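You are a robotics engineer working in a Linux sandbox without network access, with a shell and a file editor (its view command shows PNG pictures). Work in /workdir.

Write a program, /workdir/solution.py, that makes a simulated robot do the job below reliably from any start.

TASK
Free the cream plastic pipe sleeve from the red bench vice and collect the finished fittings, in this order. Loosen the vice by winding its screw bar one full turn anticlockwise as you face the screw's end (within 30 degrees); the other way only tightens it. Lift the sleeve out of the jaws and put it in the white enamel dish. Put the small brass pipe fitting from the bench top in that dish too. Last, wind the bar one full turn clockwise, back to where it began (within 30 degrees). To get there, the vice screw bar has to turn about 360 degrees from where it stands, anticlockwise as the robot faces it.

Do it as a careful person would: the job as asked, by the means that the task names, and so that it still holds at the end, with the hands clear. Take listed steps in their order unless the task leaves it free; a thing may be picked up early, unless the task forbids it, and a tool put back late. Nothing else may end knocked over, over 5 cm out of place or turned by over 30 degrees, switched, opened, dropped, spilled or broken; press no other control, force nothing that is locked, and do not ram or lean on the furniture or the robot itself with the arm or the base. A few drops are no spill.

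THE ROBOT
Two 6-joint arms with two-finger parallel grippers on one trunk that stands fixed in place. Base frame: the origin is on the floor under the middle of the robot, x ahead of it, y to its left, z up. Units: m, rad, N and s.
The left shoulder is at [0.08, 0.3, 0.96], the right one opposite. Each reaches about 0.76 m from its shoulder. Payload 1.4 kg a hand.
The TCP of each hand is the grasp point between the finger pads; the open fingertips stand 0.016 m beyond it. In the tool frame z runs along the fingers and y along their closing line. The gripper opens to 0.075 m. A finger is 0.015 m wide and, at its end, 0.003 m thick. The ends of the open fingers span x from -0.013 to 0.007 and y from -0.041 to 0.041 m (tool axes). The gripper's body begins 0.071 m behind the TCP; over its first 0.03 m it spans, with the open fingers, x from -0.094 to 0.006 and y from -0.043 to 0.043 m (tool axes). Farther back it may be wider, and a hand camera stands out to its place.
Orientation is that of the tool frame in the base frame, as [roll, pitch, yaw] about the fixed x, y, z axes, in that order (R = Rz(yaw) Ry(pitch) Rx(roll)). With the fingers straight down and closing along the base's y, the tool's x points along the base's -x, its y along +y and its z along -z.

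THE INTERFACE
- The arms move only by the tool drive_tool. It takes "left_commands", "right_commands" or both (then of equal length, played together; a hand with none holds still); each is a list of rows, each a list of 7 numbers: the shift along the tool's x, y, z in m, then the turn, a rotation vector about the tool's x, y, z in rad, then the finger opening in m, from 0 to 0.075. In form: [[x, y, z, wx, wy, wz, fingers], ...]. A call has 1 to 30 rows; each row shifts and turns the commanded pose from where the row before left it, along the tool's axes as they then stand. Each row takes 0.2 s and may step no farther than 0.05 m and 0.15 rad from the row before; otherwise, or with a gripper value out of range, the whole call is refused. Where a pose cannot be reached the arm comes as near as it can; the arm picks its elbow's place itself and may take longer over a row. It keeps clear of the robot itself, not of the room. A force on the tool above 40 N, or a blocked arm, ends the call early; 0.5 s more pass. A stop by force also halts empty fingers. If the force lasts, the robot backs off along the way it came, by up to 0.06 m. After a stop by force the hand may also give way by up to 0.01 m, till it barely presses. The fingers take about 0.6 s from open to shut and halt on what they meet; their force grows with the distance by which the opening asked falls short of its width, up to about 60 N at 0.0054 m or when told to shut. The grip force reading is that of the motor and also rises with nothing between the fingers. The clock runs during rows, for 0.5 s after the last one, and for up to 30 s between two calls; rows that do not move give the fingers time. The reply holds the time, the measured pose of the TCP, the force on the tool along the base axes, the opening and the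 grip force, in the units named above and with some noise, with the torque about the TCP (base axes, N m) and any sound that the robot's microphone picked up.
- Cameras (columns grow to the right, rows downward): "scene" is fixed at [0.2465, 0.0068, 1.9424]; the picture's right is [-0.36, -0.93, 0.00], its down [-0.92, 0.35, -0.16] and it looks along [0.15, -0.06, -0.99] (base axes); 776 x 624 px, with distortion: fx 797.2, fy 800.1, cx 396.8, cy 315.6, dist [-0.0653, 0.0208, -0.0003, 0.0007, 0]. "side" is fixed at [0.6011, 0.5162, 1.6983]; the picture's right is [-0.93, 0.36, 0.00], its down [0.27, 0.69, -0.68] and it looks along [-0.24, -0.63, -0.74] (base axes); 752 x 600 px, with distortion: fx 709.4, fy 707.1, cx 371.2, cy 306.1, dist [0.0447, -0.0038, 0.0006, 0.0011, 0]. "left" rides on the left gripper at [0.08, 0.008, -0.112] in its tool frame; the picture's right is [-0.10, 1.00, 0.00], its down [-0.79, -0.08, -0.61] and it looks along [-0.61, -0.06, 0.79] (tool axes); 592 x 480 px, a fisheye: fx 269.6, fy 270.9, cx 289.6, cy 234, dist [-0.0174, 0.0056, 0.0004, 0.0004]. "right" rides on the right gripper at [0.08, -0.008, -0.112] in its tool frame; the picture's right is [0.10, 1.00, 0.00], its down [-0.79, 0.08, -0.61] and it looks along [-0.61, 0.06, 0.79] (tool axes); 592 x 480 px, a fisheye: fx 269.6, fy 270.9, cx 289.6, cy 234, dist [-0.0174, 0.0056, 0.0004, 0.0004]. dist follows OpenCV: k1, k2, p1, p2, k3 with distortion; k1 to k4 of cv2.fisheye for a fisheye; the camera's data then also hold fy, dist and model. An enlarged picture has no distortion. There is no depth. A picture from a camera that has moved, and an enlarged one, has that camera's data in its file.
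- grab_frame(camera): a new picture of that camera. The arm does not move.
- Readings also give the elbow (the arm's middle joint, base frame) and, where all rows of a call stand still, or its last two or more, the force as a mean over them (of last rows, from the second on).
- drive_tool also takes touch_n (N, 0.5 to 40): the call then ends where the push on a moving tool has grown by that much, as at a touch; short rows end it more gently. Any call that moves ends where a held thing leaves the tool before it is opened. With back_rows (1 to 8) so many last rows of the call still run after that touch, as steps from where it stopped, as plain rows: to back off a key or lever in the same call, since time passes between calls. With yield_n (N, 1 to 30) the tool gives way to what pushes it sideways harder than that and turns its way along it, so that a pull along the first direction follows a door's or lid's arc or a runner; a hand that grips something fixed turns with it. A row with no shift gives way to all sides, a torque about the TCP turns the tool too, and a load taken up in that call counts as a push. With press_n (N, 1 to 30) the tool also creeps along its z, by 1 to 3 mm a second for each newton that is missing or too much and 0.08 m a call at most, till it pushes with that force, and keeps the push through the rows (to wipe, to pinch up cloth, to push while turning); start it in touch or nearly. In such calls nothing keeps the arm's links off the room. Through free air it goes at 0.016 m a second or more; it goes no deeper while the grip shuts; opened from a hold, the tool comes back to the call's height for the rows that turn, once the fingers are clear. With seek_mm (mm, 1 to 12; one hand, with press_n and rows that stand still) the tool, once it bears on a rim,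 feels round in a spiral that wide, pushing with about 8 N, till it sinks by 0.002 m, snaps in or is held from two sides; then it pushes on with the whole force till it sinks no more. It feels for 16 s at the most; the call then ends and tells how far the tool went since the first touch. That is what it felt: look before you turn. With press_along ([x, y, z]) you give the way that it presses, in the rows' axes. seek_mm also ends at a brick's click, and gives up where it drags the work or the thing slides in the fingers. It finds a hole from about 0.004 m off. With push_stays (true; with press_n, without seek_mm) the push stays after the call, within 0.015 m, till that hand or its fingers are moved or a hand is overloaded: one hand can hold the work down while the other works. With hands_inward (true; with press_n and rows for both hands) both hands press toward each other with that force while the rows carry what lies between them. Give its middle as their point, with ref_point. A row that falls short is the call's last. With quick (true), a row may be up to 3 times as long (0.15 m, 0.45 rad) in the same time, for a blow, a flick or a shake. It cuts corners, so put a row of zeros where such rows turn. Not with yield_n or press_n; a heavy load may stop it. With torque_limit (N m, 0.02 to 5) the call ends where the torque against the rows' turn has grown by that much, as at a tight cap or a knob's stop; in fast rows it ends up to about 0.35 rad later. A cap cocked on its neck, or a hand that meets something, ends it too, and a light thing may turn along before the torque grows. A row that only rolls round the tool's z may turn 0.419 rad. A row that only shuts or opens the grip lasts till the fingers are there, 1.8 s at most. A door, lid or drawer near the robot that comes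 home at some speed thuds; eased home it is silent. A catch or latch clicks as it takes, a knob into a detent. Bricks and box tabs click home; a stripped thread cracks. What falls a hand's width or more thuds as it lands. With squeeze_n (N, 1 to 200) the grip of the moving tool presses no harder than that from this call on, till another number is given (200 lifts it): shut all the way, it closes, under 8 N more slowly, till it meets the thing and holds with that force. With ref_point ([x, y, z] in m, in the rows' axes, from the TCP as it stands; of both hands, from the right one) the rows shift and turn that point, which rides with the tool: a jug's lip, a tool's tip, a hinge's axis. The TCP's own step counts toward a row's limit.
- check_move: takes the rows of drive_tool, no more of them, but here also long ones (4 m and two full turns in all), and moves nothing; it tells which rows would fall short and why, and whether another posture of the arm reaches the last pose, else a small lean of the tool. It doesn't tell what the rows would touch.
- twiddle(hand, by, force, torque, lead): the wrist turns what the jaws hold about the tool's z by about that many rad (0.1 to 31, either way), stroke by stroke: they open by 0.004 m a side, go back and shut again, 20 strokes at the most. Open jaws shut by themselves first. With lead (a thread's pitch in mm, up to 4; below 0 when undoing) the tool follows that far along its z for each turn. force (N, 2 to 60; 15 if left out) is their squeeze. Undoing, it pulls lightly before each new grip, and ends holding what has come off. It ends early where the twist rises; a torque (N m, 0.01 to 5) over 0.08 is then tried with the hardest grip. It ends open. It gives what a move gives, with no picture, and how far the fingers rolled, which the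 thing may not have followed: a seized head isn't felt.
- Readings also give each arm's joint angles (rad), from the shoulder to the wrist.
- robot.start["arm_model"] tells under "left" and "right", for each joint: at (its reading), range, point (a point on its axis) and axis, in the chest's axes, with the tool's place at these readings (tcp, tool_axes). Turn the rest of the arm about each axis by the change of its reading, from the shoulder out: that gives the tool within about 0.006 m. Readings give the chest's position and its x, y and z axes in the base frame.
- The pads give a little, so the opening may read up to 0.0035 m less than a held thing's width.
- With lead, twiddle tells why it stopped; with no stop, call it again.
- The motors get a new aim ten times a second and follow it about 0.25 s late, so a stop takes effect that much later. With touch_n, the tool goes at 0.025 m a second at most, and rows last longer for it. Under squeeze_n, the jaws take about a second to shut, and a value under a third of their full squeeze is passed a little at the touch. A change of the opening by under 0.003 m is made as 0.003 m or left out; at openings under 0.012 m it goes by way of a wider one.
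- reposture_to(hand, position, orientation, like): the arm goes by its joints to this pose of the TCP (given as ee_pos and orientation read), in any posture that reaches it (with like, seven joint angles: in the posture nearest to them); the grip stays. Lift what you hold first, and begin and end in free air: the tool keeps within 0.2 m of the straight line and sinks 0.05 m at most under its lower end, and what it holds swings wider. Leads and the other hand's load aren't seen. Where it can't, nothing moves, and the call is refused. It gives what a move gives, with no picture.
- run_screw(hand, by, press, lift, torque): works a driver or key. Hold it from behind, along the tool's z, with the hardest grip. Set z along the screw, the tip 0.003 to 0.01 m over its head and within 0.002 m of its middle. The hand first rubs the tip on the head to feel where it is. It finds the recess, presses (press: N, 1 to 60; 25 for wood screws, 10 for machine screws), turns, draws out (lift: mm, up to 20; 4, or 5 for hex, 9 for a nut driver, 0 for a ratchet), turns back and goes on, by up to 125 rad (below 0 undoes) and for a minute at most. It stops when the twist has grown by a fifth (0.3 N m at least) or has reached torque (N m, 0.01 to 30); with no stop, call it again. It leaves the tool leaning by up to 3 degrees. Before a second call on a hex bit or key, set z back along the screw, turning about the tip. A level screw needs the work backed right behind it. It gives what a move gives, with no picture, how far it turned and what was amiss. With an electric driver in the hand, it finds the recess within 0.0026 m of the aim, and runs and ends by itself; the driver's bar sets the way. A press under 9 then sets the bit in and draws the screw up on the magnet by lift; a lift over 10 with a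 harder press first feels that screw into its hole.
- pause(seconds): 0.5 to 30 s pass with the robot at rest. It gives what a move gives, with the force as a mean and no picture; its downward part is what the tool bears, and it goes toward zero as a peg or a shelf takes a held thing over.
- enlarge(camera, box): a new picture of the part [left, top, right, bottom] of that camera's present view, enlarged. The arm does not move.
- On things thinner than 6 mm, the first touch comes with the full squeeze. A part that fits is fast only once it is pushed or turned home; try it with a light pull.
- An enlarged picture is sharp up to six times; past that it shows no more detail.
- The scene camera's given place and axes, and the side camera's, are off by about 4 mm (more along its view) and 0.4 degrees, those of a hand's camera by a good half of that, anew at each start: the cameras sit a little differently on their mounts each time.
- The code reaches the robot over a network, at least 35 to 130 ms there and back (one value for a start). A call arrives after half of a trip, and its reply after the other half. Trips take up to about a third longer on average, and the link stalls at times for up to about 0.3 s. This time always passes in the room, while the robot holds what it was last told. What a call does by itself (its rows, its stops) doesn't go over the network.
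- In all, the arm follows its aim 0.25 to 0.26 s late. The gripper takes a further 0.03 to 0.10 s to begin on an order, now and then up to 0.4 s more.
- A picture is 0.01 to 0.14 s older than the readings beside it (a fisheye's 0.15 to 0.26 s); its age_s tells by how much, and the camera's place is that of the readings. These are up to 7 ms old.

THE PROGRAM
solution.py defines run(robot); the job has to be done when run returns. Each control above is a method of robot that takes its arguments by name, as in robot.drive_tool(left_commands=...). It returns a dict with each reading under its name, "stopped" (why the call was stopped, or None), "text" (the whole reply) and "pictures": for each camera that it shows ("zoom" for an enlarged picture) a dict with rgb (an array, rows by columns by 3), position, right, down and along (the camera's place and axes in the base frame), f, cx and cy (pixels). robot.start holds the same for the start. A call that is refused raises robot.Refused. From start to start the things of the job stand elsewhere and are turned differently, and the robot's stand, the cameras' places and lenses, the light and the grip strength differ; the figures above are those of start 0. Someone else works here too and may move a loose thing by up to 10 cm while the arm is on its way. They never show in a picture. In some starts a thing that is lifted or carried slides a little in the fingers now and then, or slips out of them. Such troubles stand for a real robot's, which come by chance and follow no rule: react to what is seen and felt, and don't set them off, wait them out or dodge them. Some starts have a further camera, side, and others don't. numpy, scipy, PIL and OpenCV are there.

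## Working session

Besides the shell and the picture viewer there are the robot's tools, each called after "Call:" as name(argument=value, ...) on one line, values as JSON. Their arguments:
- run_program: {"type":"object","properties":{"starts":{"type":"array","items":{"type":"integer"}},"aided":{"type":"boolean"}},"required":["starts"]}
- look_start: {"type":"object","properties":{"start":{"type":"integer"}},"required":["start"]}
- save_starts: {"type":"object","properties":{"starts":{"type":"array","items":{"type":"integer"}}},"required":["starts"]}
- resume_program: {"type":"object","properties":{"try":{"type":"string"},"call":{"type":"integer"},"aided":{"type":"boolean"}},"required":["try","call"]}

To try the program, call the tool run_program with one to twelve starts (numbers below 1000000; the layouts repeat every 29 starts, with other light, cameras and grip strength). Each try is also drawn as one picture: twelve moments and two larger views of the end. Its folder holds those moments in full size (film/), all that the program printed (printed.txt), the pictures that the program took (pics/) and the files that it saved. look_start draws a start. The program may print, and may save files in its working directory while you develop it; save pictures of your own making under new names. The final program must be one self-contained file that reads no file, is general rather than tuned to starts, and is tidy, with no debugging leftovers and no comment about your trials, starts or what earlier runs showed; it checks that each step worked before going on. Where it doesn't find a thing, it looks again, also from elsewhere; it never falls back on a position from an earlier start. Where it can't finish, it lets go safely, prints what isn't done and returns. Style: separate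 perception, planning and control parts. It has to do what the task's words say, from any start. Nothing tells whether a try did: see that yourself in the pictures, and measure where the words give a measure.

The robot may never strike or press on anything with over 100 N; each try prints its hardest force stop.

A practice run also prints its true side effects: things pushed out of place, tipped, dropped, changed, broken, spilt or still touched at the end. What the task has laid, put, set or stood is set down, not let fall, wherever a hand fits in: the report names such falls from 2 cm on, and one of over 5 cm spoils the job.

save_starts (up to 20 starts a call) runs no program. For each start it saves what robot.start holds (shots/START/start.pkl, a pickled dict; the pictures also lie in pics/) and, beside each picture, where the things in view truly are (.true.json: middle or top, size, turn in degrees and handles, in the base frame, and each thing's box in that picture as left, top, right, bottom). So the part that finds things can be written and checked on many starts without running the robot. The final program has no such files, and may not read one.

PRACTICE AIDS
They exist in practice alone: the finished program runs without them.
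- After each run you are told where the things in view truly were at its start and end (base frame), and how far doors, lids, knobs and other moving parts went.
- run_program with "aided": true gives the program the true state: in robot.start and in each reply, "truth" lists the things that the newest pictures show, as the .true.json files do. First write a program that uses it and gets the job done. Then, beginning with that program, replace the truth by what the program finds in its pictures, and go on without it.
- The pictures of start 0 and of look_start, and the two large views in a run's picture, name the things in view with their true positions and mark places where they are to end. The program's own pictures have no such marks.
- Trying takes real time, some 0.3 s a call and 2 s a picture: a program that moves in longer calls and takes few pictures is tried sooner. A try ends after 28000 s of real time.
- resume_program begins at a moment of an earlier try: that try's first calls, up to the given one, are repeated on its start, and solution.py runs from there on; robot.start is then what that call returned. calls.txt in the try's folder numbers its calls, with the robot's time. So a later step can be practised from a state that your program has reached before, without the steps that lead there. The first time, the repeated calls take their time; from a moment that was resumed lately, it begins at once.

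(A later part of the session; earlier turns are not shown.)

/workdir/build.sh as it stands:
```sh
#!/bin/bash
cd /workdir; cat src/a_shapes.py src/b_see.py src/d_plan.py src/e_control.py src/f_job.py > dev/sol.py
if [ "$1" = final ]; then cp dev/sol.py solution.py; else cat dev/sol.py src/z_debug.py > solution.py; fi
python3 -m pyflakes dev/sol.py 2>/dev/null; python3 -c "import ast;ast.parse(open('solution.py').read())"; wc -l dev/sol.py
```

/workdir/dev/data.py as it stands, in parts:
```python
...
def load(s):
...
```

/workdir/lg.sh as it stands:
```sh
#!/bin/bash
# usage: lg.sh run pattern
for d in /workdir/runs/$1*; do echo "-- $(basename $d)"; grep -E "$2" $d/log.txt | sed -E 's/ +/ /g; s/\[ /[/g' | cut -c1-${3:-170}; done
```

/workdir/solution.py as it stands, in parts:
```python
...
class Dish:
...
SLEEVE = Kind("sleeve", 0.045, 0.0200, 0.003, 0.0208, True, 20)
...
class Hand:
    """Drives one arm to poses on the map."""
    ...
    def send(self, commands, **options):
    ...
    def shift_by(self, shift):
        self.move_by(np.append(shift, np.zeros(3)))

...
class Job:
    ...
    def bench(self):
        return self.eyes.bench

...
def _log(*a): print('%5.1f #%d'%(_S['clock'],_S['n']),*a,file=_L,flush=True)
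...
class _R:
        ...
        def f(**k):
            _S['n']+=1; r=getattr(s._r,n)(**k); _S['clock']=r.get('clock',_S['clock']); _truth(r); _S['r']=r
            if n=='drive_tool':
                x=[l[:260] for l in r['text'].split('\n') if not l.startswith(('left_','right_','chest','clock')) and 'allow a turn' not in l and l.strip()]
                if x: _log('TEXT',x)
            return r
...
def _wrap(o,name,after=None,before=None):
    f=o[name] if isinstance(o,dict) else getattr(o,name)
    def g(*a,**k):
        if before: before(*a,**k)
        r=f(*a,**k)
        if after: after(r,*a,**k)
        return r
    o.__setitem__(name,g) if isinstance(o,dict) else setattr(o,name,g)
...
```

Call:
run_program(starts=[4,15,47,61,80,82,90,94], aided=true)

```text
start 4: the program ran to its end; ended at 271 s after 134 calls; force stops 0; side effects: none; picture: runs/014_start4/film.png
truly, at the start (base frame, m): vice screw bar middle [0.354, -0.204, 0.944], turned to 2160.0 degrees (shut 0.0, open 200.0); pvc sleeve middle [0.445, -0.209, 1.034], turned -3.0 degrees; enamel dish middle [0.585, -0.045, 0.916], turned -88.0 degrees; brass nipple middle [0.639, 0.362, 0.911], turned -23.0 degrees; vice jaw middle [0.428, -0.208, 0.968], slid to 0.036 (shut 0.0, open 0.08); pipe coupling middle [0.575, 0.459, 0.916], turned -3.0 degrees; compressor switch middle [0.539, -0.538, 0.709], turned to -0.0 degrees (shut 0.0, open 44.0); pipe coupling middle [0.581, 0.518, 0.916], turned -3.0 degrees; light bulb middle [0.673, 0.251, 0.951], turned -3.0 degrees; water pump pliers middle [0.683, 0.33, 0.744], turned -3.0 degrees; compressor relief valve middle [0.536, -0.599, 0.7], slid to -0.0 (shut 0.0, open 0.003); pliers drawer middle [0.69, 0.33, 0.75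], slid to 0.0 (shut 0.0, open 0.3); pipe coupling middle [0.589, 0.573, 0.916], turned -3.0 degrees; blown light bulb middle [0.713, 0.159, 0.951], turned -3.0 degrees; light bulb middle [0.763, 0.246, 0.951], turned -3.0 degrees; pipe welder switch middle [0.692, 0.56, 0.948], turned to -0.0 degrees (shut 0.0, open 44.0)
truly, at the end (base frame, m): vice screw bar middle [0.354, -0.204, 0.944], turned to 2163.0 degrees (shut 0.0, open 200.0); pvc sleeve middle [0.581, -0.038, 0.924], turned -18.0 degrees; enamel dish middle [0.585, -0.045, 0.916], turned -88.0 degrees; brass nipple middle [0.603, -0.062, 0.915], turned -158.0 degrees; vice jaw middle [0.428, -0.208, 0.968], slid to 0.0361 (shut 0.0, open 0.08); pipe coupling middle [0.575, 0.459, 0.916], turned -3.0 degrees; pipe coupling middle [0.581, 0.518, 0.916], turned -3.0 degrees
truly, parts that move: vice screw bar turns from 0 (shut) to 200 (open) degrees: 2160 at the start, 2160 to 2514.5 on the way, 2163 at the end; vice jaw slides from 0 (shut) to 80 (open) mm: 36 at the start, 36 to 41.9 on the way, 36.1 at the end; compressor switch turns from 0 (shut) to 44 (open) degrees: -0 at the start, -0 to -0 on the way, -0 at the end; compressor relief valve slides from 0 (shut) to 3 (open) mm: -0 at the start, -0 to -0 on the way, -0 at the end; pliers drawer slides from 0 (shut) to 300 (open) mm: 0 at the start, 0 to 0 on the way, 0 at the end; pipe welder switch turns from 0 (shut) to 44 (open) degrees: -0 at the start, -0 to -0 on the way, -0 at the end; bench grinder switch turns from -7 (shut) to 7 (open) degrees: -7 at the start, -7 to -7 on the way, -7 at the end; bench grinder wheels turns from 0 (shut) to 180 (open) degrees: 0 at the start, 0 to 0 on the way, 0 at the end
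Collecting the brass fitting: it is not seen where it was.

start 15: the program ran to its end; ended at 238 s after 115 calls; force stops 0; side effects: none; picture: runs/014_start15/film.png
truly, at the start (base frame, m): vice screw bar middle [0.456, 0.086, 0.937], turned to 2160.0 degrees (shut 0.0, open 200.0); pvc sleeve middle [0.52, 0.152, 1.027], turned 46.0 degrees; enamel dish middle [0.712, 0.429, 0.909], turned 159.0 degrees; brass nipple middle [0.391, 0.54, 0.905], turned 123.0 degrees; vice jaw middle [0.508, 0.14, 0.961], slid to 0.036 (shut 0.0, open 0.08); light bulb middle [0.469, 0.632, 0.944], turned 46.0 degrees; water pump pliers middle [0.27, 0.685, 0.737], turned 46.0 degrees; blown light bulb middle [0.565, 0.602, 0.944], turned 46.0 degrees
truly, at the end (base frame, m): vice screw bar middle [0.456, 0.086, 0.937], turned to 2159.9 degrees (shut 0.0, open 200.0); pvc sleeve middle [0.736, 0.43, 0.913], turned 2.0 degrees; enamel dish middle [0.711, 0.429, 0.909], turned 161.0 degrees; brass nipple middle [0.696, 0.428, 0.908], turned 176.0 degrees; vice jaw middle [0.508, 0.14, 0.961], slid to 0.036 (shut 0.0, open 0.08); light bulb middle [0.469, 0.632, 0.944], turned 46.0 degrees; blown light bulb middle [0.565, 0.602, 0.944], turned 46.0 degrees
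truly, parts that move: vice screw bar turns from 0 (shut) to 200 (open) degrees: 2160 at the start, 2158.7 to 2519.9 on the way, 2159.9 at the end; vice jaw slides from 0 (shut) to 80 (open) mm: 36 at the start, 36 to 42 on the way, 36 at the end; compressor switch turns from 0 (shut) to 44 (open) degrees: -0 at the start, -0 to -0 on the way, -0 at the end; bench grinder switch turns from -7 (shut) to 7 (open) degrees: -7 at the start, -7 to -7 on the way, -7 at the end; bench grinder wheels turns from 0 (shut) to 180 (open) degrees: 0 at the start, 0 to 0 on the way, 0 at the end; third bottom right small parts cabinet drawer slides from 0 (shut) to 125 (open) mm: 0 at the start, 0 to 0 on the way, 0 at the end; lamp tester button slides from 0 (shut) to 3 (open) mm: -0 at the start, -0 to -0 on the way, -0 at the end; pliers drawer slides from 0 (shut) to 300 (open) mm: 0 at the start, 0 to 0 on the way, 0 at the end

start 47: the program ran to its end; ended at 240 s after 122 calls; force stops 0; side effects: none; picture: runs/014_start47/film.png
truly, at the start (base frame, m): vice screw bar middle [0.392, -0.183, 0.944], turned to 2160.0 degrees (shut 0.0, open 200.0); pvc sleeve middle [0.484, -0.18, 1.034], turned 2.0 degrees; enamel dish middle [0.548, 0.018, 0.916], turned -4.0 degrees; brass nipple middle [0.533, 0.344, 0.912], turned 98.0 degrees; pipe coupling middle [0.556, 0.497, 0.916], turned 2.0 degrees; vice jaw middle [0.467, -0.181, 0.968], slid to 0.036 (shut 0.0, open 0.08); light bulb middle [0.628, 0.195, 0.951], turned 2.0 degrees; pipe coupling middle [0.557, 0.555, 0.916], turned 2.0 degrees; compressor switch middle [0.605, -0.5, 0.709], turned to -0.0 degrees (shut 0.0, open 44.0); water pump pliers middle [0.674, 0.377, 0.744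], turned 2.0 degrees; pliers drawer middle [0.682, 0.378, 0.75], slid to 0.0 (shut 0.0, open 0.3); compressor relief valve middle [0.608, -0.561, 0.701], slid to -0.0 (shut 0.0, open 0.003); pliers middle [0.67, 0.47, 0.744], turned 2.0 degrees; light bulb middle [0.718, 0.199, 0.951], turned 2.0 degrees; blown light bulb middle [0.676, 0.107, 0.951], turned 2.0 degrees; pipe coupling middle [0.56, 0.611, 0.916], turned 2.0 degrees
truly, at the end (base frame, m): vice screw bar middle [0.392, -0.183, 0.944], turned to 2160.5 degrees (shut 0.0, open 200.0); pvc sleeve middle [0.532, 0.018, 0.925], turned -7.0 degrees; enamel dish middle [0.548, 0.018, 0.916], turned -4.0 degrees; brass nipple middle [0.581, 0.02, 0.915], turned 91.0 degrees; vice jaw middle [0.467, -0.181, 0.968], slid to 0.036 (shut 0.0, open 0.08); pipe coupling middle [0.556, 0.497, 0.916], turned 2.0 degrees; light bulb middle [0.628, 0.195, 0.951], turned 2.0 degrees; pipe coupling middle [0.557, 0.555, 0.916], turned 2.0 degrees
truly, parts that move: vice screw bar turns from 0 (shut) to 200 (open) degrees: 2160 at the start, 2160 to 2514.9 on the way, 2160.5 at the end; vice jaw slides from 0 (shut) to 80 (open) mm: 36 at the start, 36 to 41.9 on the way, 36 at the end; compressor switch turns from 0 (shut) to 44 (open) degrees: -0 at the start, -0 to -0 on the way, -0 at the end; pliers drawer slides from 0 (shut) to 300 (open) mm: 0 at the start, 0 to 0 on the way, 0 at the end; compressor relief valve slides from 0 (shut) to 3 (open) mm: -0 at the start, -0 to -0 on the way, -0 at the end; pipe welder switch turns from 0 (shut) to 44 (open) degrees: -0 at the start, -0 to -0 on the way, -0 at the end; bench grinder switch turns from -7 (shut) to 7 (open) degrees: -7 at the start, -7 to -7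 on the way, -7 at the end; lamp tester button slides from 0 (shut) to 3 (open) mm: -0 at the start, -0 to -0 on the way, -0 at the end

start 61: the program ran to its end; ended at 253 s after 125 calls; force stops 0; side effects: none; picture: runs/014_start61/film.png
truly, at the start (base frame, m): vice screw bar middle [0.373, -0.241, 0.951], turned to 2160.0 degrees (shut 0.0, open 200.0); pvc sleeve middle [0.465, -0.243, 1.041], turned -1.0 degrees; enamel dish middle [0.684, -0.18, 0.923], turned -55.0 degrees; brass nipple middle [0.505, 0.272, 0.918], turned 143.0 degrees; vice jaw middle [0.448, -0.243, 0.975], slid to 0.036 (shut 0.0, open 0.08); pipe coupling middle [0.573, 0.429, 0.923], turned -1.0 degrees; pipe coupling middle [0.577, 0.488, 0.923], turned -1.0 degrees; light bulb middle [0.624, 0.125, 0.958], turned -1.0 degrees; compressor switch middle [0.569, -0.569, 0.716], turned to -0.0 degrees (shut 0.0, open 44.0); pipe coupling middle [0.583, 0.543, 0.923], turned -1.0 degrees; water pump pliers middle [0.685, 0.303, 0.751], turned -1.0 degrees; pliers drawer middle [0.692, 0.303, 0.757], slid to 0.0 (shut 0.0, open 0.3); compressor relief valve middle [0.568, -0.63, 0.707], slid to -0.0 (shut 0.0, open 0.003); light bulb middle [0.714, 0.123, 0.958], turned -1.0 degrees; pipe welder switch middle [0.686, 0.534, 0.955], turned to -0.0 degrees (shut 0.0, open 44.0); blown light bulb middle [0.667, 0.034, 0.958], turned -1.0 degrees
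truly, at the end (base frame, m): vice screw bar middle [0.373, -0.241, 0.951], turned to 2163.6 degrees (shut 0.0, open 200.0); pvc sleeve middle [0.69, -0.187, 0.931], turned -33.0 degrees; enamel dish middle [0.685, -0.18, 0.923], turned -55.0 degrees; brass nipple middle [0.672, -0.16, 0.922], turned 26.0 degrees; vice jaw middle [0.448, -0.243, 0.975], slid to 0.0361 (shut 0.0, open 0.08); pipe coupling middle [0.573, 0.429, 0.923], turned -1.0 degrees; pipe coupling middle [0.577, 0.488, 0.923], turned -1.0 degrees; light bulb middle [0.624, 0.125, 0.958], turned -1.0 degrees; pipe coupling middle [0.583, 0.543, 0.923], turned -1.0 degrees
truly, parts that move: vice screw bar turns from 0 (shut) to 200 (open) degrees: 2160 at the start, 2160 to 2516 on the way, 2163.6 at the end; vice jaw slides from 0 (shut) to 80 (open) mm: 36 at the start, 36 to 41.9 on the way, 36.1 at the end; compressor switch turns from 0 (shut) to 44 (open) degrees: -0 at the start, -0 to -0 on the way, -0 at the end; pliers drawer slides from 0 (shut) to 300 (open) mm: 0 at the start, 0 to 0 on the way, 0 at the end; compressor relief valve slides from 0 (shut) to 3 (open) mm: -0 at the start, -0 to -0 on the way, -0 at the end; pipe welder switch turns from 0 (shut) to 44 (open) degrees: -0 at the start, -0 to -0 on the way, -0 at the end; bench grinder switch turns from -7 (shut) to 7 (open) degrees: -7 at the start, -7 to -7 on the way, -7 at the end; bench grinder wheels turns from 0 (shut) to 180 (open) degrees: 0 at the start, 0 to 0 on the way, 0 at the end

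start 80: the program ran to its end; ended at 259 s after 125 calls; force stops 0; side effects: none; picture: runs/014_start80/film.png
truly, at the start (base frame, m): vice screw bar middle [0.392, -0.221, 0.936], turned to 2160.0 degrees (shut 0.0, open 200.0); pvc sleeve middle [0.484, -0.213, 1.026], turned 5.0 degrees; enamel dish middle [0.673, -0.028, 0.908], turned 87.0 degrees; brass nipple middle [0.53, 0.261, 0.904], turned 165.0 degrees; pipe coupling middle [0.523, 0.467, 0.908], turned 5.0 degrees; vice jaw middle [0.467, -0.214, 0.96], slid to 0.036 (shut 0.0, open 0.08); pipe coupling middle [0.521, 0.525, 0.908], turned 5.0 degrees; light bulb middle [0.627, 0.171, 0.943], turned 5.0 degrees; water pump pliers middle [0.647, 0.353, 0.736], turned 5.0 degrees; pliers drawer middle [0.654, 0.354, 0.742], slid to 0.0 (shut 0.0, open 0.3); pipe coupling middle [0.521, 0.581, 0.908], turned 5.0 degrees; pliers middle [0.639, 0.445, 0.736], turned 5.0 degrees; compressor switch middle [0.62, -0.527, 0.701], turned to -0.0 degrees (shut 0.0, open 44.0); light bulb middle [0.717, 0.178, 0.943], turned 5.0 degrees; blown light bulb middle [0.68, 0.085, 0.943], turned 5.0 degrees; pipe welder switch middle [0.625, 0.582, 0.941], turned to -0.0 degrees (shut 0.0, open 44.0)
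truly, at the end (base frame, m): vice screw bar middle [0.392, -0.221, 0.936], turned to 2154.9 degrees (shut 0.0, open 200.0); pvc sleeve middle [0.672, -0.03, 0.917], turned -7.0 degrees; enamel dish middle [0.668, -0.03, 0.908], turned 87.0 degrees; brass nipple middle [0.637, -0.031, 0.907], turned -97.0 degrees; vice jaw middle [0.467, -0.214, 0.96], slid to 0.0359 (shut 0.0, open 0.08); pipe coupling middle [0.523, 0.467, 0.908], turned 5.0 degrees; pipe coupling middle [0.521, 0.525, 0.908], turned 5.0 degrees; light bulb middle [0.627, 0.171, 0.943], turned 5.0 degrees; pipe coupling middle [0.521, 0.581, 0.908], turned 5.0 degrees
truly, parts that move: vice screw bar turns from 0 (shut) to 200 (open) degrees: 2160 at the start, 2154.9 to 2517.5 on the way, 2154.9 at the end; vice jaw slides from 0 (shut) to 80 (open) mm: 36 at the start, 35.9 to 42 on the way, 35.9 at the end; pliers drawer slides from 0 (shut) to 300 (open) mm: 0 at the start, 0 to 0 on the way, 0 at the end; compressor switch turns from 0 (shut) to 44 (open) degrees: -0 at the start, -0 to -0 on the way, -0 at the end; pipe welder switch turns from 0 (shut) to 44 (open) degrees: -0 at the start, -0 to -0 on the way, -0 at the end; bench grinder switch turns from -7 (shut) to 7 (open) degrees: -7 at the start, -7 to -7 on the way, -7 at the end; bench grinder wheels turns from 0 (shut) to 180 (open) degrees: 0 at the start, 0 to 0 on the way, 0 at the end; lamp tester button slides from 0 (shut) to 3 (open) mm: -0 at the start, -0 to -0 on the way, -0 at the end

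start 82: the program ran to its end; ended at 243 s after 117 calls; force stops 0; side effects: none; picture: runs/014_start82/film.png
truly, at the start (base frame, m): vice screw bar middle [0.58, -0.043, 0.955], turned to 2160.0 degrees (shut 0.0, open 200.0); pvc sleeve middle [0.651, 0.016, 1.045], turned 40.0 degrees; enamel dish middle [0.646, 0.209, 0.927], turned -172.0 degrees; brass nipple middle [0.469, 0.398, 0.923], turned -34.0 degrees; pipe coupling middle [0.293, 0.595, 0.927], turned 40.0 degrees; tape measure middle [0.536, 0.48, 0.781], turned 40.0 degrees; water pump pliers middle [0.46, 0.572, 0.755], turned 40.0 degrees; pliers drawer middle [0.465, 0.577, 0.761], slid to 0.0 (shut 0.0, open 0.3); pipe coupling middle [0.258, 0.642, 0.927], turned 40.0 degrees; light bulb middle [0.609, 0.463, 0.962], turned 40.0 degrees; vice jaw middle [0.637, 0.005, 0.979], slid to 0.036 (shut 0.0, open 0.08); blown light bulb middle [0.701, 0.422, 0.962], turned 40.0 degrees; light bulb middle [0.678, 0.52, 0.962], turned 40.0 degrees
truly, at the end (base frame, m): vice screw bar middle [0.58, -0.043, 0.955], turned to 2162.9 degrees (shut 0.0, open 200.0); pvc sleeve middle [0.658, 0.208, 0.931], turned -57.0 degrees; enamel dish middle [0.646, 0.209, 0.927], turned -172.0 degrees; brass nipple middle [0.623, 0.232, 0.927], turned -131.0 degrees; pipe coupling middle [0.293, 0.595, 0.927], turned 40.0 degrees; light bulb middle [0.609, 0.463, 0.962], turned 40.0 degrees; pipe coupling middle [0.258, 0.642, 0.927], turned 40.0 degrees
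truly, parts that move: vice screw bar turns from 0 (shut) to 200 (open) degrees: 2160 at the start, 2159.2 to 2521.2 on the way, 2162.9 at the end; pliers drawer slides from 0 (shut) to 300 (open) mm: 0 at the start, 0 to 0 on the way, 0 at the end; vice jaw slides from 0 (shut) to 80 (open) mm: 36 at the start, 36 to 42 on the way, 36 at the end; compressor switch turns from 0 (shut) to 44 (open) degrees: -0 at the start, -0 to -0 on the way, -0 at the end; bench grinder switch turns from -7 (shut) to 7 (open) degrees: -7 at the start, -7 to -7 on the way, -7 at the end; bench grinder wheels turns from 0 (shut) to 180 (open) degrees: 0 at the start, 0 to 0 on the way, 0 at the end; lamp tester button slides from 0 (shut) to 3 (open) mm: -0 at the start, -0 to -0 on the way, -0 at the end; pipe welder switch turns from 0 (shut) to 44 (open) degrees: -0 at the start, -0 to -0 on the way, -0 at the end

start 90: the program ran to its end; ended at 274 s after 135 calls; force stops 0; side effects: none; picture: runs/014_start90/film.png
truly, at the start (base frame, m): vice screw bar middle [0.375, -0.141, 0.945], turned to 2160.0 degrees (shut 0.0, open 200.0); pvc sleeve middle [0.467, -0.143, 1.035], turned -1.0 degrees; enamel dish middle [0.686, -0.08, 0.917], turned -55.0 degrees; brass nipple middle [0.507, 0.372, 0.913], turned 143.0 degrees; vice jaw middle [0.45, -0.143, 0.969], slid to 0.036 (shut 0.0, open 0.08); light bulb middle [0.625, 0.225, 0.952], turned -1.0 degrees; pipe coupling middle [0.574, 0.529, 0.917], turned -1.0 degrees; compressor switch middle [0.571, -0.469, 0.71], turned to -0.0 degrees (shut 0.0, open 44.0); water pump pliers middle [0.686, 0.403, 0.745], turned -1.0 degrees; blown light bulb middle [0.669, 0.134, 0.952], turned -1.0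 degrees; light bulb middle [0.715, 0.223, 0.952], turned -1.0 degrees; compressor relief valve middle [0.57, -0.53, 0.702], slid to -0.0 (shut 0.0, open 0.003); pipe coupling middle [0.579, 0.588, 0.917], turned -1.0 degrees; pliers drawer middle [0.694, 0.403, 0.751], slid to 0.0 (shut 0.0, open 0.3); pipe coupling middle [0.585, 0.643, 0.917], turned -1.0 degrees; pipe welder switch middle [0.688, 0.634, 0.95], turned to -0.0 degrees (shut 0.0, open 44.0)
truly, at the end (base frame, m): vice screw bar middle [0.375, -0.141, 0.945], turned to 2162.7 degrees (shut 0.0, open 200.0); pvc sleeve middle [0.707, -0.085, 0.92], turned 9.0 degrees; enamel dish middle [0.686, -0.08, 0.917], turned -55.0 degrees; brass nipple middle [0.664, -0.081, 0.916], turned 116.0 degrees; vice jaw middle [0.45, -0.143, 0.969], slid to 0.036 (shut 0.0, open 0.08); light bulb middle [0.625, 0.225, 0.952], turned -1.0 degrees; pipe coupling middle [0.574, 0.529, 0.917], turned -1.0 degrees
truly, parts that move: vice screw bar turns from 0 (shut) to 200 (open) degrees: 2160 at the start, 2160 to 2519.4 on the way, 2162.7 at the end; vice jaw slides from 0 (shut) to 80 (open) mm: 36 at the start, 36 to 42 on the way, 36 at the end; compressor switch turns from 0 (shut) to 44 (open) degrees: -0 at the start, -0 to -0 on the way, -0 at the end; compressor relief valve slides from 0 (shut) to 3 (open) mm: -0 at the start, -0 to -0 on the way, -0 at the end; pliers drawer slides from 0 (shut) to 300 (open) mm: 0 at the start, 0 to 0 on the way, 0 at the end; pipe welder switch turns from 0 (shut) to 44 (open) degrees: -0 at the start, -0 to -0 on the way, -0 at the end; bench grinder switch turns from -7 (shut) to 7 (open) degrees: -7 at the start, -7 to -7 on the way, -7 at the end; bench grinder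 wheels turns from 0 (shut) to 180 (open) degrees: 0 at the start, 0 to 0 on the way, 0 at the end
Collecting the brass fitting: it is not seen where it was.

start 94: the program ran to its end; ended at 241 s after 120 calls; force stops 0; side effects: none; picture: runs/014_start94/film.png
truly, at the start (base frame, m): vice screw bar middle [0.66, -0.093, 0.953], turned to 2160.0 degrees (shut 0.0, open 200.0); pvc sleeve middle [0.723, -0.026, 1.043], turned 47.0 degrees; enamel dish middle [0.673, 0.157, 0.925], turned 83.0 degrees; brass nipple middle [0.674, 0.34, 0.92], turned 156.0 degrees; pipe coupling middle [0.297, 0.505, 0.925], turned 47.0 degrees; water pump pliers middle [0.466, 0.503, 0.753], turned 47.0 degrees; tape measure middle [0.553, 0.42, 0.778], turned 47.0 degrees; pliers drawer middle [0.471, 0.509, 0.759], slid to 0.0 (shut 0.0, open 0.3); light bulb middle [0.643, 0.43, 0.96], turned 47.0 degrees; vice jaw middle [0.711, -0.039, 0.977], slid to 0.036 (shut 0.0, open 0.08)
truly, at the end (base frame, m): vice screw bar middle [0.66, -0.093, 0.953], turned to 2156.7 degrees (shut 0.0, open 200.0); pvc sleeve middle [0.695, 0.166, 0.928], turned 24.0 degrees; enamel dish middle [0.673, 0.157, 0.925], turned 83.0 degrees; brass nipple middle [0.667, 0.147, 0.924], turned 110.0 degrees; pipe coupling middle [0.297, 0.505, 0.925], turned 47.0 degrees; light bulb middle [0.643, 0.43, 0.96], turned 47.0 degrees; pliers drawer middle [0.471, 0.509, 0.759], slid to 0.0 (shut 0.0, open 0.3); tape measure middle [0.553, 0.42, 0.778], turned 47.0 degrees
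truly, parts that move: vice screw bar turns from 0 (shut) to 200 (open) degrees: 2160 at the start, 2156.7 to 2519.7 on the way, 2156.7 at the end; pliers drawer slides from 0 (shut) to 300 (open) mm: 0 at the start, 0 to 0 on the way, 0 at the end; vice jaw slides from 0 (shut) to 80 (open) mm: 36 at the start, 35.9 to 42 on the way, 35.9 at the end; pipe welder switch turns from 0 (shut) to 44 (open) degrees: -0 at the start, -0 to -0 on the way, -0 at the end; compressor switch turns from 0 (shut) to 44 (open) degrees: -0 at the start, -0 to -0 on the way, -0 at the end; bench grinder switch turns from -7 (shut) to 7 (open) degrees: -7 at the start, -7 to -7 on the way, -7 at the end; bench grinder wheels turns from 0 (shut) to 180 (open) degrees: 0 at the start, 0 to 0 on the way, 0 at the end
```

```bash
cd /workdir && ./lg.sh 014 'NOPLACE|TEXT|SETBACK' 110; for r in runs/01[34]_*; do echo -n "$(basename $r) "; grep SURVEY $r/log.txt | tail -1 | sed -E 's/.*dish//; s/ +/ /g; s/\[ /[/g; s/bulbs.*//'; done; ls runs/014_start80/film | head -20
```

```text
-- 014_start15
 19.4 #14 NOPLACE right Dish 0.97/0.14 [-2.1 14. 15.3 3.4 -1.2 0.3] err [0.9 -14.3 -14.9 -3.2 1.2 0.6]
-- 014_start4
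 17.7 #14 NOPLACE right Dish 0.97/0.49 [-7.8 8.3 0.3 3.2 -0.6 0.5] err [6.7 -8.4 -0.3 -3.4 0.4 -0.5]
151.2 #78 NOPLACE left brass fitting 0.41/0.57/0.00 [0. 0. 0. 0. 0. 0.] err [13.9 -6. -13.9 3.9 3.2 -4.2]
151.2 #78 SETBACK it is not seen where it was
-- 014_start47
-- 014_start61
 17.7 #14 NOPLACE right Dish 0.97/0.38 [2.4 -11.1 -1.9 -0.8 -2.9 -1.1] err [-3.4 11.2 2.2 0.8 2.2 1.2]
-- 014_start80
-- 014_start82
-- 014_start90
 17.5 #14 NOPLACE right Dish 0.94/0.17 [0.7 4.2 8.6 0.2 -3.9 -0.4] err [-1.3 -5.1 -8. 0.1 3.3 0.2]
153.1 #78 NOPLACE left brass fitting 0.84/0.00/0.00 [-0.8 -0.4 1.8 -0.7 0. -0.1] err [-3.4 4.7 4.2 1.9 0.8 0.9
153.1 #78 SETBACK it is not seen where it was
-- 014_start94
013_start22  [294. 169. -28.] [296.7 166.7 -28. ] | sleeve [285. 170.9 -18.5] [-0. -0. 1.] [287.9 168.4 -19. ] 0 | brass fitting [316.3 180.5 -26. ] [0. -0. 1.] [318.3 171.8 -28. ] 38 
013_start24  [207.9 154.7 -28. ] [208.6 156.3 -27. ] | sleeve [208.3 155.8 -18.5] [-0. 0. 1.] [208.5 157.3 -19. ] 0 | brass fitting [184.6 175.2 -32.9] [0.5 0.9 0. ] [184.5 177. -29. ] 15 
013_start35  [168.9 153.8 -28. ] [171.1 152.5 -27. ] | sleeve [174.2 119.7 -20.2] [-0.4 0.9 -0. ] [174.4 130.1 -19. ] 0 | brass fitting [154.8 154.1 -32.9] [0.8 0.7 -0. ] [156.2 154.6 -29. ] 75 
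013_start46  [221.4 150.5 -28. ] [222.5 151.1 -28. ] | sleeve [230.1 129. -18.5] [-0. -0. 1.] [231.4 129.6 -20. ] 0 | brass fitting [206.1 173.5 -32.9] [0.7 0.7 0. ] [206.8 175. -28. ] 27 
013_start51  [293.2 168.6 -28. ] [297.3 166.4 -28. ] | sleeve [306.4 159.5 -20.2] [-0.4 0.9 -0. ] [312.9 158.6 -24. ] 90 | brass fitting [276.3 185.4 -32.9] [0.5 0.9 -0. ] [277.7 185.3 -29. ] 15 
013_start53  [210.8 151.6 -28. ] [212.5 152.2 -27. ] | sleeve [202.8 144.6 -18.5] [-0. 0. 1.] [204. 145.4 -19. ] 0 | brass fitting [236.7 146.9 -32.9] [-0.3 0.9 -0. ] [238. 147.4 -28. ] 78 
013_start56  [175.2 165.7 -28. ] [178.5 165.3 -28. ] | sleeve [166.8 143.6 -18.5] [-0. 0. 1.] [169.8 143.5 -20. ] 0 | brass fitting [157.8 176.3 -26. ] [0. 0. 1.] [156.8 174. -29. ] 45 
013_start67  [238.2 239.7 -28. ] [239.3 239.4 -28. ] | sleeve [255. 238. -20.2] [-0.1 1. -0. ] [258.3 237.3 -25. ] 90 | brass fitting [208.8 230.9 -32.9] [-0.4 0.9 -0. ] [208.8 231. -28. ] 69 
014_start15  [419.4 56.2 -28. ] [423.8 55.7 -28. ] | sleeve [438. 38.7 -20.2] [0.7 0.7 0. ] [441.9 38.5 -24. ] 90 | brass fitting [410.7 64.7 -32.9] [0.7 -0.7 0. ] [412.6 65.8 -29. ] 15 
014_start4  [220.4 171.1 -28. ] [221.9 171.4 -28. ] | sleeve [215.9 178.7 -18.5] [0. 0. 1.] [217.6 178.2 -20. ] 0 | brass fitting [238.9 156. -32.9] [0.9 0.4 -0. ] [240.8 155.4 -29. ] 45 
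014_start47  [161. 196.5 -28. ] [162.5 195.8 -28. ] | sleeve [141.8 196.2 -18.5] [-0. -0. 1.] [146.5 196.3 -19. ] 0 | brass fitting [194.3 196.1 -32.9] [0. 1. 0.] [195.5 196.7 -29. ] 45 
014_start61  [308.5 66.4 -28. ] [310.6 67.8 -28. ] | sleeve [313.7 58.7 -18.5] [0. 0. 1.] [315.8 60.9 -20. ] 0 | brass fitting [296.9 84.9 -32.9] [0.9 0.5 -0. ] [297.2 87.5 -29. ] 70 
014_start80  [288.4 166.1 -28. ] [291.5 166.4 -28. ] | sleeve [293.3 164.7 -18.5] [-0. 0. 1.] [295.5 166. -19. ] 0 | brass fitting [259.9 166.8 -32.9] [0.2 1. -0. ] [260.5 168.1 -29. ] 45 
014_start82  [210.1 153.4 -28. ] [211.8 151.6 -28. ] | sleeve [216.2 145. -20.2] [1. -0.1 0. ] [220.4 143.2 -24. ] 90 | brass fitting [208. 183.2 -32.9] [1. 0.2 0. ] [208.8 184. -28. ] 18 
014_start90  [308.7 66.8 -28. ] [309.6 67.7 -28. ] | sleeve [328.4 63.6 -20.2] [-0.2 1. 0. ] [330.7 63.2 -25. ] 90 | brass fitting [288.8 62.2 -26. ] [0. -0. 1.] [287.6 66.3 -29. ] 45 
014_start94  [190.1 161.8 -28. ] [191. 161.8 -28. ] | sleeve [211.3 152.3 -20.2] [0.4 0.9 0. ] [212.7 151.9 -25. ] 90 | brass fitting [178.7 158.8 -32.9] [0.5 0.9 0. ] [179.6 159.3 -29. ] 73 
00_0s.png
01_12s.png
02_22s.png
03_52s.png
04_70s.png
05_91s.png
06_108s.png
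07_132s.png
08_154s.png
09_192s.png
10_230s.png
11_259s.png
```

```bash
cd /workdir && for r in runs/0*; do if [ -s $r/printed.txt ]; then echo "$(basename $r): $(grep -E 'Collect|Winding|Not done|left the tool' $r/printed.txt | cut -c1-90 | head -4 | tr '\n' '|')"; fi; done | grep -v ': $' | tail -30; grep -B3 -A3 'not in the fingers' runs/011_start65/log.txt | sed -E 's/ +/ /g' | cut -c1-170
```

```text
010_start1: Not done: find the vice, loosen the vice, put the sleeve in the dish, put the brass fittin|
010_start3: Collecting the brass fitting: it is not where it was.|Collecting the brass fitting: it is not where it was.|Not done: put the brass fitting in the dish, wind the bar back, take the hands clear (the |
010_start36: Collecting the brass fitting: it is not where it was.|
011_start1: Winding: stopped in row 30 (right hand): the force on the tool passed its limit at 50 N (t|
011_start20: Not done: loosen the vice, put the sleeve in the dish, put the brass fitting in the dish, |
011_start3: Collecting the brass fitting: it is not seen where it was.|Collecting the brass fitting: the right hand is held up.|Not done: put the brass fitting in the dish, wind the bar back, take the hands clear (row |
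011_start48: Winding: the screw bar is not seen.|Winding: the screw bar is not seen.|Winding: the screw bar is not seen.|Winding: the screw bar is not seen.|
011_start65: Collecting the brass fitting: it is not in the fingers.|
011_start93: Collecting the brass fitting: the left hand is held up.|Not done: put the brass fitting in the dish, wind the bar back, take the hands clear (the |
012_start93: Collecting the brass fitting: it is not seen where it was.|Not done: put the brass fitting in the dish, wind the bar back, take the hands clear (neit|
013_start53: Collecting the brass fitting: it is not in the fingers.|
013_start67: Collecting the brass fitting: it is not seen where it was.|
014_start4: Collecting the brass fitting: it is not seen where it was.|
014_start90: Collecting the brass fitting: it is not seen where it was.|
138.3 #76 reach miss [-0.9 0. -1.3 -0.1 0.2 -0.1]
140.0 #77 send l 1 at [317.7 286.3 -28.7] err [-1. -1.4 8.6] [ 0.1 -0.7 -0.1] f [-1.5 0.5 0.9] w 0.0420
143.3 #78 TEXT ['stopped in row 11 (left hand): the held thing left the tool; the commanded pose is now the measured one']
143.3 #78 SETBACK it is not in the fingers
143.3 #78 == let_go left
144.5 #79 send l 1 at [290.9 288.2 6.3] err [-0.1 0.1 3.8] [-0. -0.2 0. ] f [4.6 0.1 1.2] w 0.0661
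146.7 #80 send l 8 at [287.3 289.4 25.5] err [-0.7 -2. 2.7] [ 0. -0.1 -0. ] f [-6.1 1.5 -0.7] w 0.0661
```

```bash
cd /workdir && cat > src/z_fault.py <<'E'
_FAULTS={(431,-269):'droplift',(392,-183):'dish',(452,-196):'relay',(580,-43):'droplift',(506,-194):'dropdish'}
def _fault(): return _FAULTS.get(tuple(int(round(1000*v)) for v in _S['b'][:2]))
def _lose(h):
    _log('INJECT lose'); h.opening=0.06; h.send([h.command]); h.opening=0.0; h.send([h.command])
_sb=Hand.shift_by
def _shift(h,s):
    if _fault()=='droplift' and h.load is not None and 'done' not in _S:
        _S['done']=1; _sb(h,0.6*s); _lose(h); return
    _sb(h,s)
Hand.shift_by=_shift
def _pid(j,h,g):
    if _fault()=='dish': _log('INJECT dish'); j.bench.dish=Dish(j.bench.dish.foot+([.07,.02,0] if g.load.kind is SLEEVE else [0,.06,0]))
_wrap(Job,'put_in_dish',None,_pid)
def _sd(j,h,v,f):
    if _fault()=='dropdish' and 'done' not in _S:
        _S['done']=1; h.shift_by(np.array([0,.12,0.])); h.shift_by(np.array([0,0,-.03])); _lose(h)
_wrap(Job,'set_down',None,_sd)
_cg=Job.choose_grasp
def _choose(j,f):
    h,g,d=_cg(j,f)
    if _fault()=='relay' and f.kind.name not in _S: _S[f.kind.name]=1; d=False
    return h,g,d
Job.choose_grasp=_choose
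E
./build.sh; cat src/z_fault.py >> solution.py
```

```text
1708 dev/sol.py
```

Call:
run_program(starts=[46,47,24,82,56], aided=true)

```text
start 46: the program ran to its end; ended at 260 s after 137 calls; force stops 0; side effects: none; picture: runs/015_start46/film.png
truly, at the start (base frame, m): vice screw bar middle [0.431, -0.269, 0.954], turned to 2160.0 degrees (shut 0.0, open 200.0); pvc sleeve middle [0.523, -0.264, 1.044], turned 3.0 degrees; enamel dish middle [0.646, -0.106, 0.926], turned -128.0 degrees; brass nipple middle [0.618, 0.259, 0.921], turned -137.0 degrees; pipe coupling middle [0.578, 0.415, 0.926], turned 3.0 degrees; vice jaw middle [0.506, -0.265, 0.978], slid to 0.036 (shut 0.0, open 0.08); pipe coupling middle [0.578, 0.473, 0.926], turned 3.0 degrees; pipe coupling middle [0.58, 0.529, 0.926], turned 3.0 degrees; water pump pliers middle [0.7, 0.298, 0.754], turned 3.0 degrees; pliers middle [0.694, 0.39, 0.754], turned 3.0 degrees; pliers drawer middle [0.707, 0.298, 0.76], slid to 0.0 (shut 0.0, open 0.3); pipe welder switch middle [0.683, 0.527, 0.959], turned to -0.0 degrees (shut 0.0, open 44.0); cross screwdriver middle [0.535, 0.689, 0.923], turned 83.0 degrees; light bulb middle [0.8, 0.124, 0.961], turned 3.0 degrees
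truly, at the end (base frame, m): vice screw bar middle [0.431, -0.269, 0.954], turned to 2154.4 degrees (shut 0.0, open 200.0); pvc sleeve middle [0.643, -0.127, 0.934], turned 26.0 degrees; enamel dish middle [0.643, -0.104, 0.926], turned -126.0 degrees; brass nipple middle [0.618, -0.082, 0.925], turned -131.0 degrees; vice jaw middle [0.506, -0.265, 0.978], slid to 0.0359 (shut 0.0, open 0.08); pipe coupling middle [0.578, 0.415, 0.926], turned 3.0 degrees; pipe coupling middle [0.578, 0.473, 0.926], turned 3.0 degrees; pipe coupling middle [0.58, 0.529, 0.926], turned 3.0 degrees
truly, parts that move: vice screw bar turns from 0 (shut) to 200 (open) degrees: 2160 at the start, 2154.4 to 2524.4 on the way, 2154.4 at the end; vice jaw slides from 0 (shut) to 80 (open) mm: 36 at the start, 35.9 to 42.1 on the way, 35.9 at the end; pliers drawer slides from 0 (shut) to 300 (open) mm: 0 at the start, 0 to 0 on the way, 0 at the end; pipe welder switch turns from 0 (shut) to 44 (open) degrees: -0 at the start, -0 to -0 on the way, -0 at the end; compressor switch turns from 0 (shut) to 44 (open) degrees: -0 at the start, -0 to -0 on the way, -0 at the end; bench grinder switch turns from -7 (shut) to 7 (open) degrees: -7 at the start, -7 to -7 on the way, -7 at the end; bench grinder wheels turns from 0 (shut) to 180 (open) degrees: 0 at the start, 0 to 0 on the way, 0 at the end; lamp tester button slides from 0 (shut) to 3 (open) mm: -0 at the start, -0 to -0 on the way, -0 at the end
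Collecting the sleeve: it is not in the fingers.

start 47: the program ran to its end; ended at 253 s after 133 calls; force stops 0; side effects: none; picture: runs/015_start47/film.png
truly, at the start (base frame, m): vice screw bar middle [0.392, -0.183, 0.944], turned to 2160.0 degrees (shut 0.0, open 200.0); pvc sleeve middle [0.484, -0.18, 1.034], turned 2.0 degrees; enamel dish middle [0.548, 0.018, 0.916], turned -4.0 degrees; brass nipple middle [0.533, 0.344, 0.912], turned 98.0 degrees; pipe coupling middle [0.556, 0.497, 0.916], turned 2.0 degrees; vice jaw middle [0.467, -0.181, 0.968], slid to 0.036 (shut 0.0, open 0.08); light bulb middle [0.628, 0.195, 0.951], turned 2.0 degrees; pipe coupling middle [0.557, 0.555, 0.916], turned 2.0 degrees; compressor switch middle [0.605, -0.5, 0.709], turned to -0.0 degrees (shut 0.0, open 44.0); water pump pliers middle [0.674, 0.377, 0.744], turned 2.0 degrees; pliers drawer middle [0.682, 0.378, 0.75], slid to 0.0 (shut 0.0, open 0.3); compressor relief valve middle [0.608, -0.561, 0.701], slid to -0.0 (shut 0.0, open 0.003); pliers middle [0.67, 0.47, 0.744], turned 2.0 degrees; light bulb middle [0.718, 0.199, 0.951], turned 2.0 degrees; blown light bulb middle [0.676, 0.107, 0.951], turned 2.0 degrees; pipe coupling middle [0.56, 0.611, 0.916], turned 2.0 degrees
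truly, at the end (base frame, m): vice screw bar middle [0.392, -0.183, 0.944], turned to 2161.5 degrees (shut 0.0, open 200.0); pvc sleeve middle [0.574, 0.017, 0.919], turned 2.0 degrees; enamel dish middle [0.548, 0.018, 0.916], turned -4.0 degrees; brass nipple middle [0.539, 0.018, 0.915], turned 112.0 degrees; vice jaw middle [0.467, -0.181, 0.968], slid to 0.036 (shut 0.0, open 0.08); pipe coupling middle [0.556, 0.497, 0.916], turned 2.0 degrees; light bulb middle [0.628, 0.195, 0.951], turned 2.0 degrees; pipe coupling middle [0.557, 0.555, 0.916], turned 2.0 degrees
truly, parts that move: vice screw bar turns from 0 (shut) to 200 (open) degrees: 2160 at the start, 2160 to 2515.9 on the way, 2161.5 at the end; vice jaw slides from 0 (shut) to 80 (open) mm: 36 at the start, 36 to 41.9 on the way, 36 at the end; compressor switch turns from 0 (shut) to 44 (open) degrees: -0 at the start, -0 to -0 on the way, -0 at the end; pliers drawer slides from 0 (shut) to 300 (open) mm: 0 at the start, 0 to 0 on the way, 0 at the end; compressor relief valve slides from 0 (shut) to 3 (open) mm: -0 at the start, -0 to -0 on the way, -0 at the end; pipe welder switch turns from 0 (shut) to 44 (open) degrees: -0 at the start, -0 to -0 on the way, -0 at the end; bench grinder switch turns from -7 (shut) to 7 (open) degrees: -7 at the start, -7 to -7 on the way, -7 at the end; bench grinder wheels turns from 0 (shut) to 180 (open) degrees: 0 at the start, 0 to 0 on the way, 0 at the end

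start 24: the program ran to its end; ended at 327 s after 167 calls; force stops 0; side effects: none; picture: runs/015_start24/film.png
truly, at the start (base frame, m): vice screw bar middle [0.452, -0.196, 0.948], turned to 2160.0 degrees (shut 0.0, open 200.0); pvc sleeve middle [0.543, -0.205, 1.039], turned -5.0 degrees; enamel dish middle [0.677, -0.064, 0.921], turned 143.0 degrees; brass nipple middle [0.686, 0.194, 0.916], turned -79.0 degrees; vice jaw middle [0.526, -0.203, 0.972], slid to 0.036 (shut 0.0, open 0.08); pipe coupling middle [0.7, 0.458, 0.92], turned -5.0 degrees; pipe coupling middle [0.708, 0.516, 0.92], turned -5.0 degrees; pipe coupling middle [0.718, 0.571, 0.92], turned -5.0 degrees; tape measure middle [0.79, 0.205, 0.774], turned -5.0 degrees; compressor switch middle [0.623, -0.538, 0.714], turned to -0.0 degrees (shut 0.0, open 44.0); pliers drawer middle [0.81, 0.324, 0.755], slid to 0.0 (shut 0.0, open 0.3); pliers middle [0.81, 0.416, 0.748], turned -5.0 degrees
truly, at the end (base frame, m): vice screw bar middle [0.452, -0.196, 0.948], turned to 2160.4 degrees (shut 0.0, open 200.0); pvc sleeve middle [0.683, -0.073, 0.924], turned 63.0 degrees; enamel dish middle [0.674, -0.057, 0.921], turned 140.0 degrees; brass nipple middle [0.651, -0.034, 0.92], turned -135.0 degrees; vice jaw middle [0.526, -0.203, 0.972], slid to 0.036 (shut 0.0, open 0.08)
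truly, parts that move: vice screw bar turns from 0 (shut) to 200 (open) degrees: 2160 at the start, 2160 to 2519.3 on the way, 2160.4 at the end; vice jaw slides from 0 (shut) to 80 (open) mm: 36 at the start, 36 to 42 on the way, 36 at the end; compressor switch turns from 0 (shut) to 44 (open) degrees: -0 at the start, -0 to -0 on the way, -0 at the end; pliers drawer slides from 0 (shut) to 300 (open) mm: 0 at the start, 0 to 0 on the way, 0 at the end; bench grinder switch turns from -7 (shut) to 7 (open) degrees: -7 at the start, -7 to -7 on the way, -7 at the end; bench grinder wheels turns from 0 (shut) to 180 (open) degrees: 0 at the start, 0 to 0 on the way, 0 at the end; pipe welder switch turns from 0 (shut) to 44 (open) degrees: -0 at the start, -0 to -0 on the way, -0 at the end

start 82: the program ran to its end; ended at 247 s after 123 calls; force stops 0; side effects: none; picture: runs/015_start82/film.png
truly, at the start (base frame, m): vice screw bar middle [0.58, -0.043, 0.955], turned to 2160.0 degrees (shut 0.0, open 200.0); pvc sleeve middle [0.651, 0.016, 1.045], turned 40.0 degrees; enamel dish middle [0.646, 0.209, 0.927], turned -172.0 degrees; brass nipple middle [0.469, 0.398, 0.923], turned -34.0 degrees; pipe coupling middle [0.293, 0.595, 0.927], turned 40.0 degrees; tape measure middle [0.536, 0.48, 0.781], turned 40.0 degrees; water pump pliers middle [0.46, 0.572, 0.755], turned 40.0 degrees; pliers drawer middle [0.465, 0.577, 0.761], slid to 0.0 (shut 0.0, open 0.3); pipe coupling middle [0.258, 0.642, 0.927], turned 40.0 degrees; light bulb middle [0.609, 0.463, 0.962], turned 40.0 degrees; vice jaw middle [0.637, 0.005, 0.979], slid to 0.036 (shut 0.0, open 0.08); blown light bulb middle [0.701, 0.422, 0.962], turned 40.0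 degrees; light bulb middle [0.678, 0.52, 0.962], turned 40.0 degrees
truly, at the end (base frame, m): vice screw bar middle [0.58, -0.043, 0.955], turned to 2162.8 degrees (shut 0.0, open 200.0); pvc sleeve middle [0.668, 0.216, 0.931], turned 22.0 degrees; enamel dish middle [0.645, 0.209, 0.927], turned -172.0 degrees; brass nipple middle [0.619, 0.196, 0.927], turned -76.0 degrees; pipe coupling middle [0.293, 0.595, 0.927], turned 40.0 degrees; light bulb middle [0.609, 0.463, 0.962], turned 40.0 degrees; pipe coupling middle [0.258, 0.642, 0.927], turned 40.0 degrees
truly, parts that move: vice screw bar turns from 0 (shut) to 200 (open) degrees: 2160 at the start, 2159.6 to 2520.8 on the way, 2162.8 at the end; pliers drawer slides from 0 (shut) to 300 (open) mm: 0 at the start, 0 to 0 on the way, 0 at the end; vice jaw slides from 0 (shut) to 80 (open) mm: 36 at the start, 36 to 42 on the way, 36 at the end; compressor switch turns from 0 (shut) to 44 (open) degrees: -0 at the start, -0 to -0 on the way, -0 at the end; bench grinder switch turns from -7 (shut) to 7 (open) degrees: -7 at the start, -7 to -7 on the way, -7 at the end; bench grinder wheels turns from 0 (shut) to 180 (open) degrees: 0 at the start, 0 to 0 on the way, 0 at the end; lamp tester button slides from 0 (shut) to 3 (open) mm: -0 at the start, -0 to -0 on the way, -0 at the end; pipe welder switch turns from 0 (shut) to 44 (open) degrees: -0 at the start, -0 to -0 on the way, -0 at the end

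start 56: the program ran to its end; ended at 192 s after 109 calls; force stops 0; side effects: pvc sleeve was let fall 3 cm into its place; picture: runs/015_start56/film.png
truly, at the start (base frame, m): vice screw bar middle [0.506, -0.194, 0.947], turned to 2160.0 degrees (shut 0.0, open 200.0); pvc sleeve middle [0.598, -0.191, 1.037], turned 2.0 degrees; enamel dish middle [0.679, -0.023, 0.919], turned -19.0 degrees; brass nipple middle [0.637, 0.238, 0.914], turned -79.0 degrees; vice jaw middle [0.581, -0.192, 0.971], slid to 0.036 (shut 0.0, open 0.08); pipe coupling middle [0.675, 0.485, 0.919], turned 2.0 degrees; pipe coupling middle [0.677, 0.543, 0.919], turned 2.0 degrees; pipe coupling middle [0.68, 0.599, 0.919], turned 2.0 degrees; water pump pliers middle [0.793, 0.364, 0.747], turned 2.0 degrees; compressor switch middle [0.716, -0.513, 0.712], turned to -0.0 degrees (shut 0.0, open 44.0); pliers drawer middle [0.8, 0.365, 0.753], slid to 0.0 (shut 0.0, open 0.3); pliers middle [0.79, 0.457, 0.747], turned 2.0 degrees
truly, at the end (base frame, m): vice screw bar middle [0.5, -0.194, 0.947], turned to 2520.8 degrees (shut 0.0, open 200.0); pvc sleeve middle [0.704, 0.09, 0.923], turned 136.0 degrees; enamel dish middle [0.709, -0.048, 0.919], turned -9.0 degrees; brass nipple middle [0.637, 0.238, 0.914], turned -79.0 degrees; vice jaw middle [0.575, -0.192, 0.971], slid to 0.042 (shut 0.0, open 0.08)
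truly, parts that move: vice screw bar turns from 0 (shut) to 200 (open) degrees: 2160 at the start, 2159.5 to 2520.8 on the way, 2520.8 at the end; vice jaw slides from 0 (shut) to 80 (open) mm: 36 at the start, 36 to 42 on the way, 42 at the end; compressor switch turns from 0 (shut) to 44 (open) degrees: -0 at the start, -0 to -0 on the way, -0 at the end; pliers drawer slides from 0 (shut) to 300 (open) mm: 0 at the start, 0 to 0 on the way, 0 at the end; bench grinder switch turns from -7 (shut) to 7 (open) degrees: -7 at the start, -7 to -7 on the way, -7 at the end; lamp tester button slides from 0 (shut) to 3 (open) mm: -0 at the start, -0 to -0 on the way, -0 at the end; pipe welder switch turns from 0 (shut) to 44 (open) degrees: -0 at the start, -0 to -0 on the way, -0 at the end
Collecting the sleeve: the right hand is held up.
Not done: put the sleeve in the dish, put the brass fitting in the dish, wind the bar back, take the hands clear (the sleeve is not seen).
```

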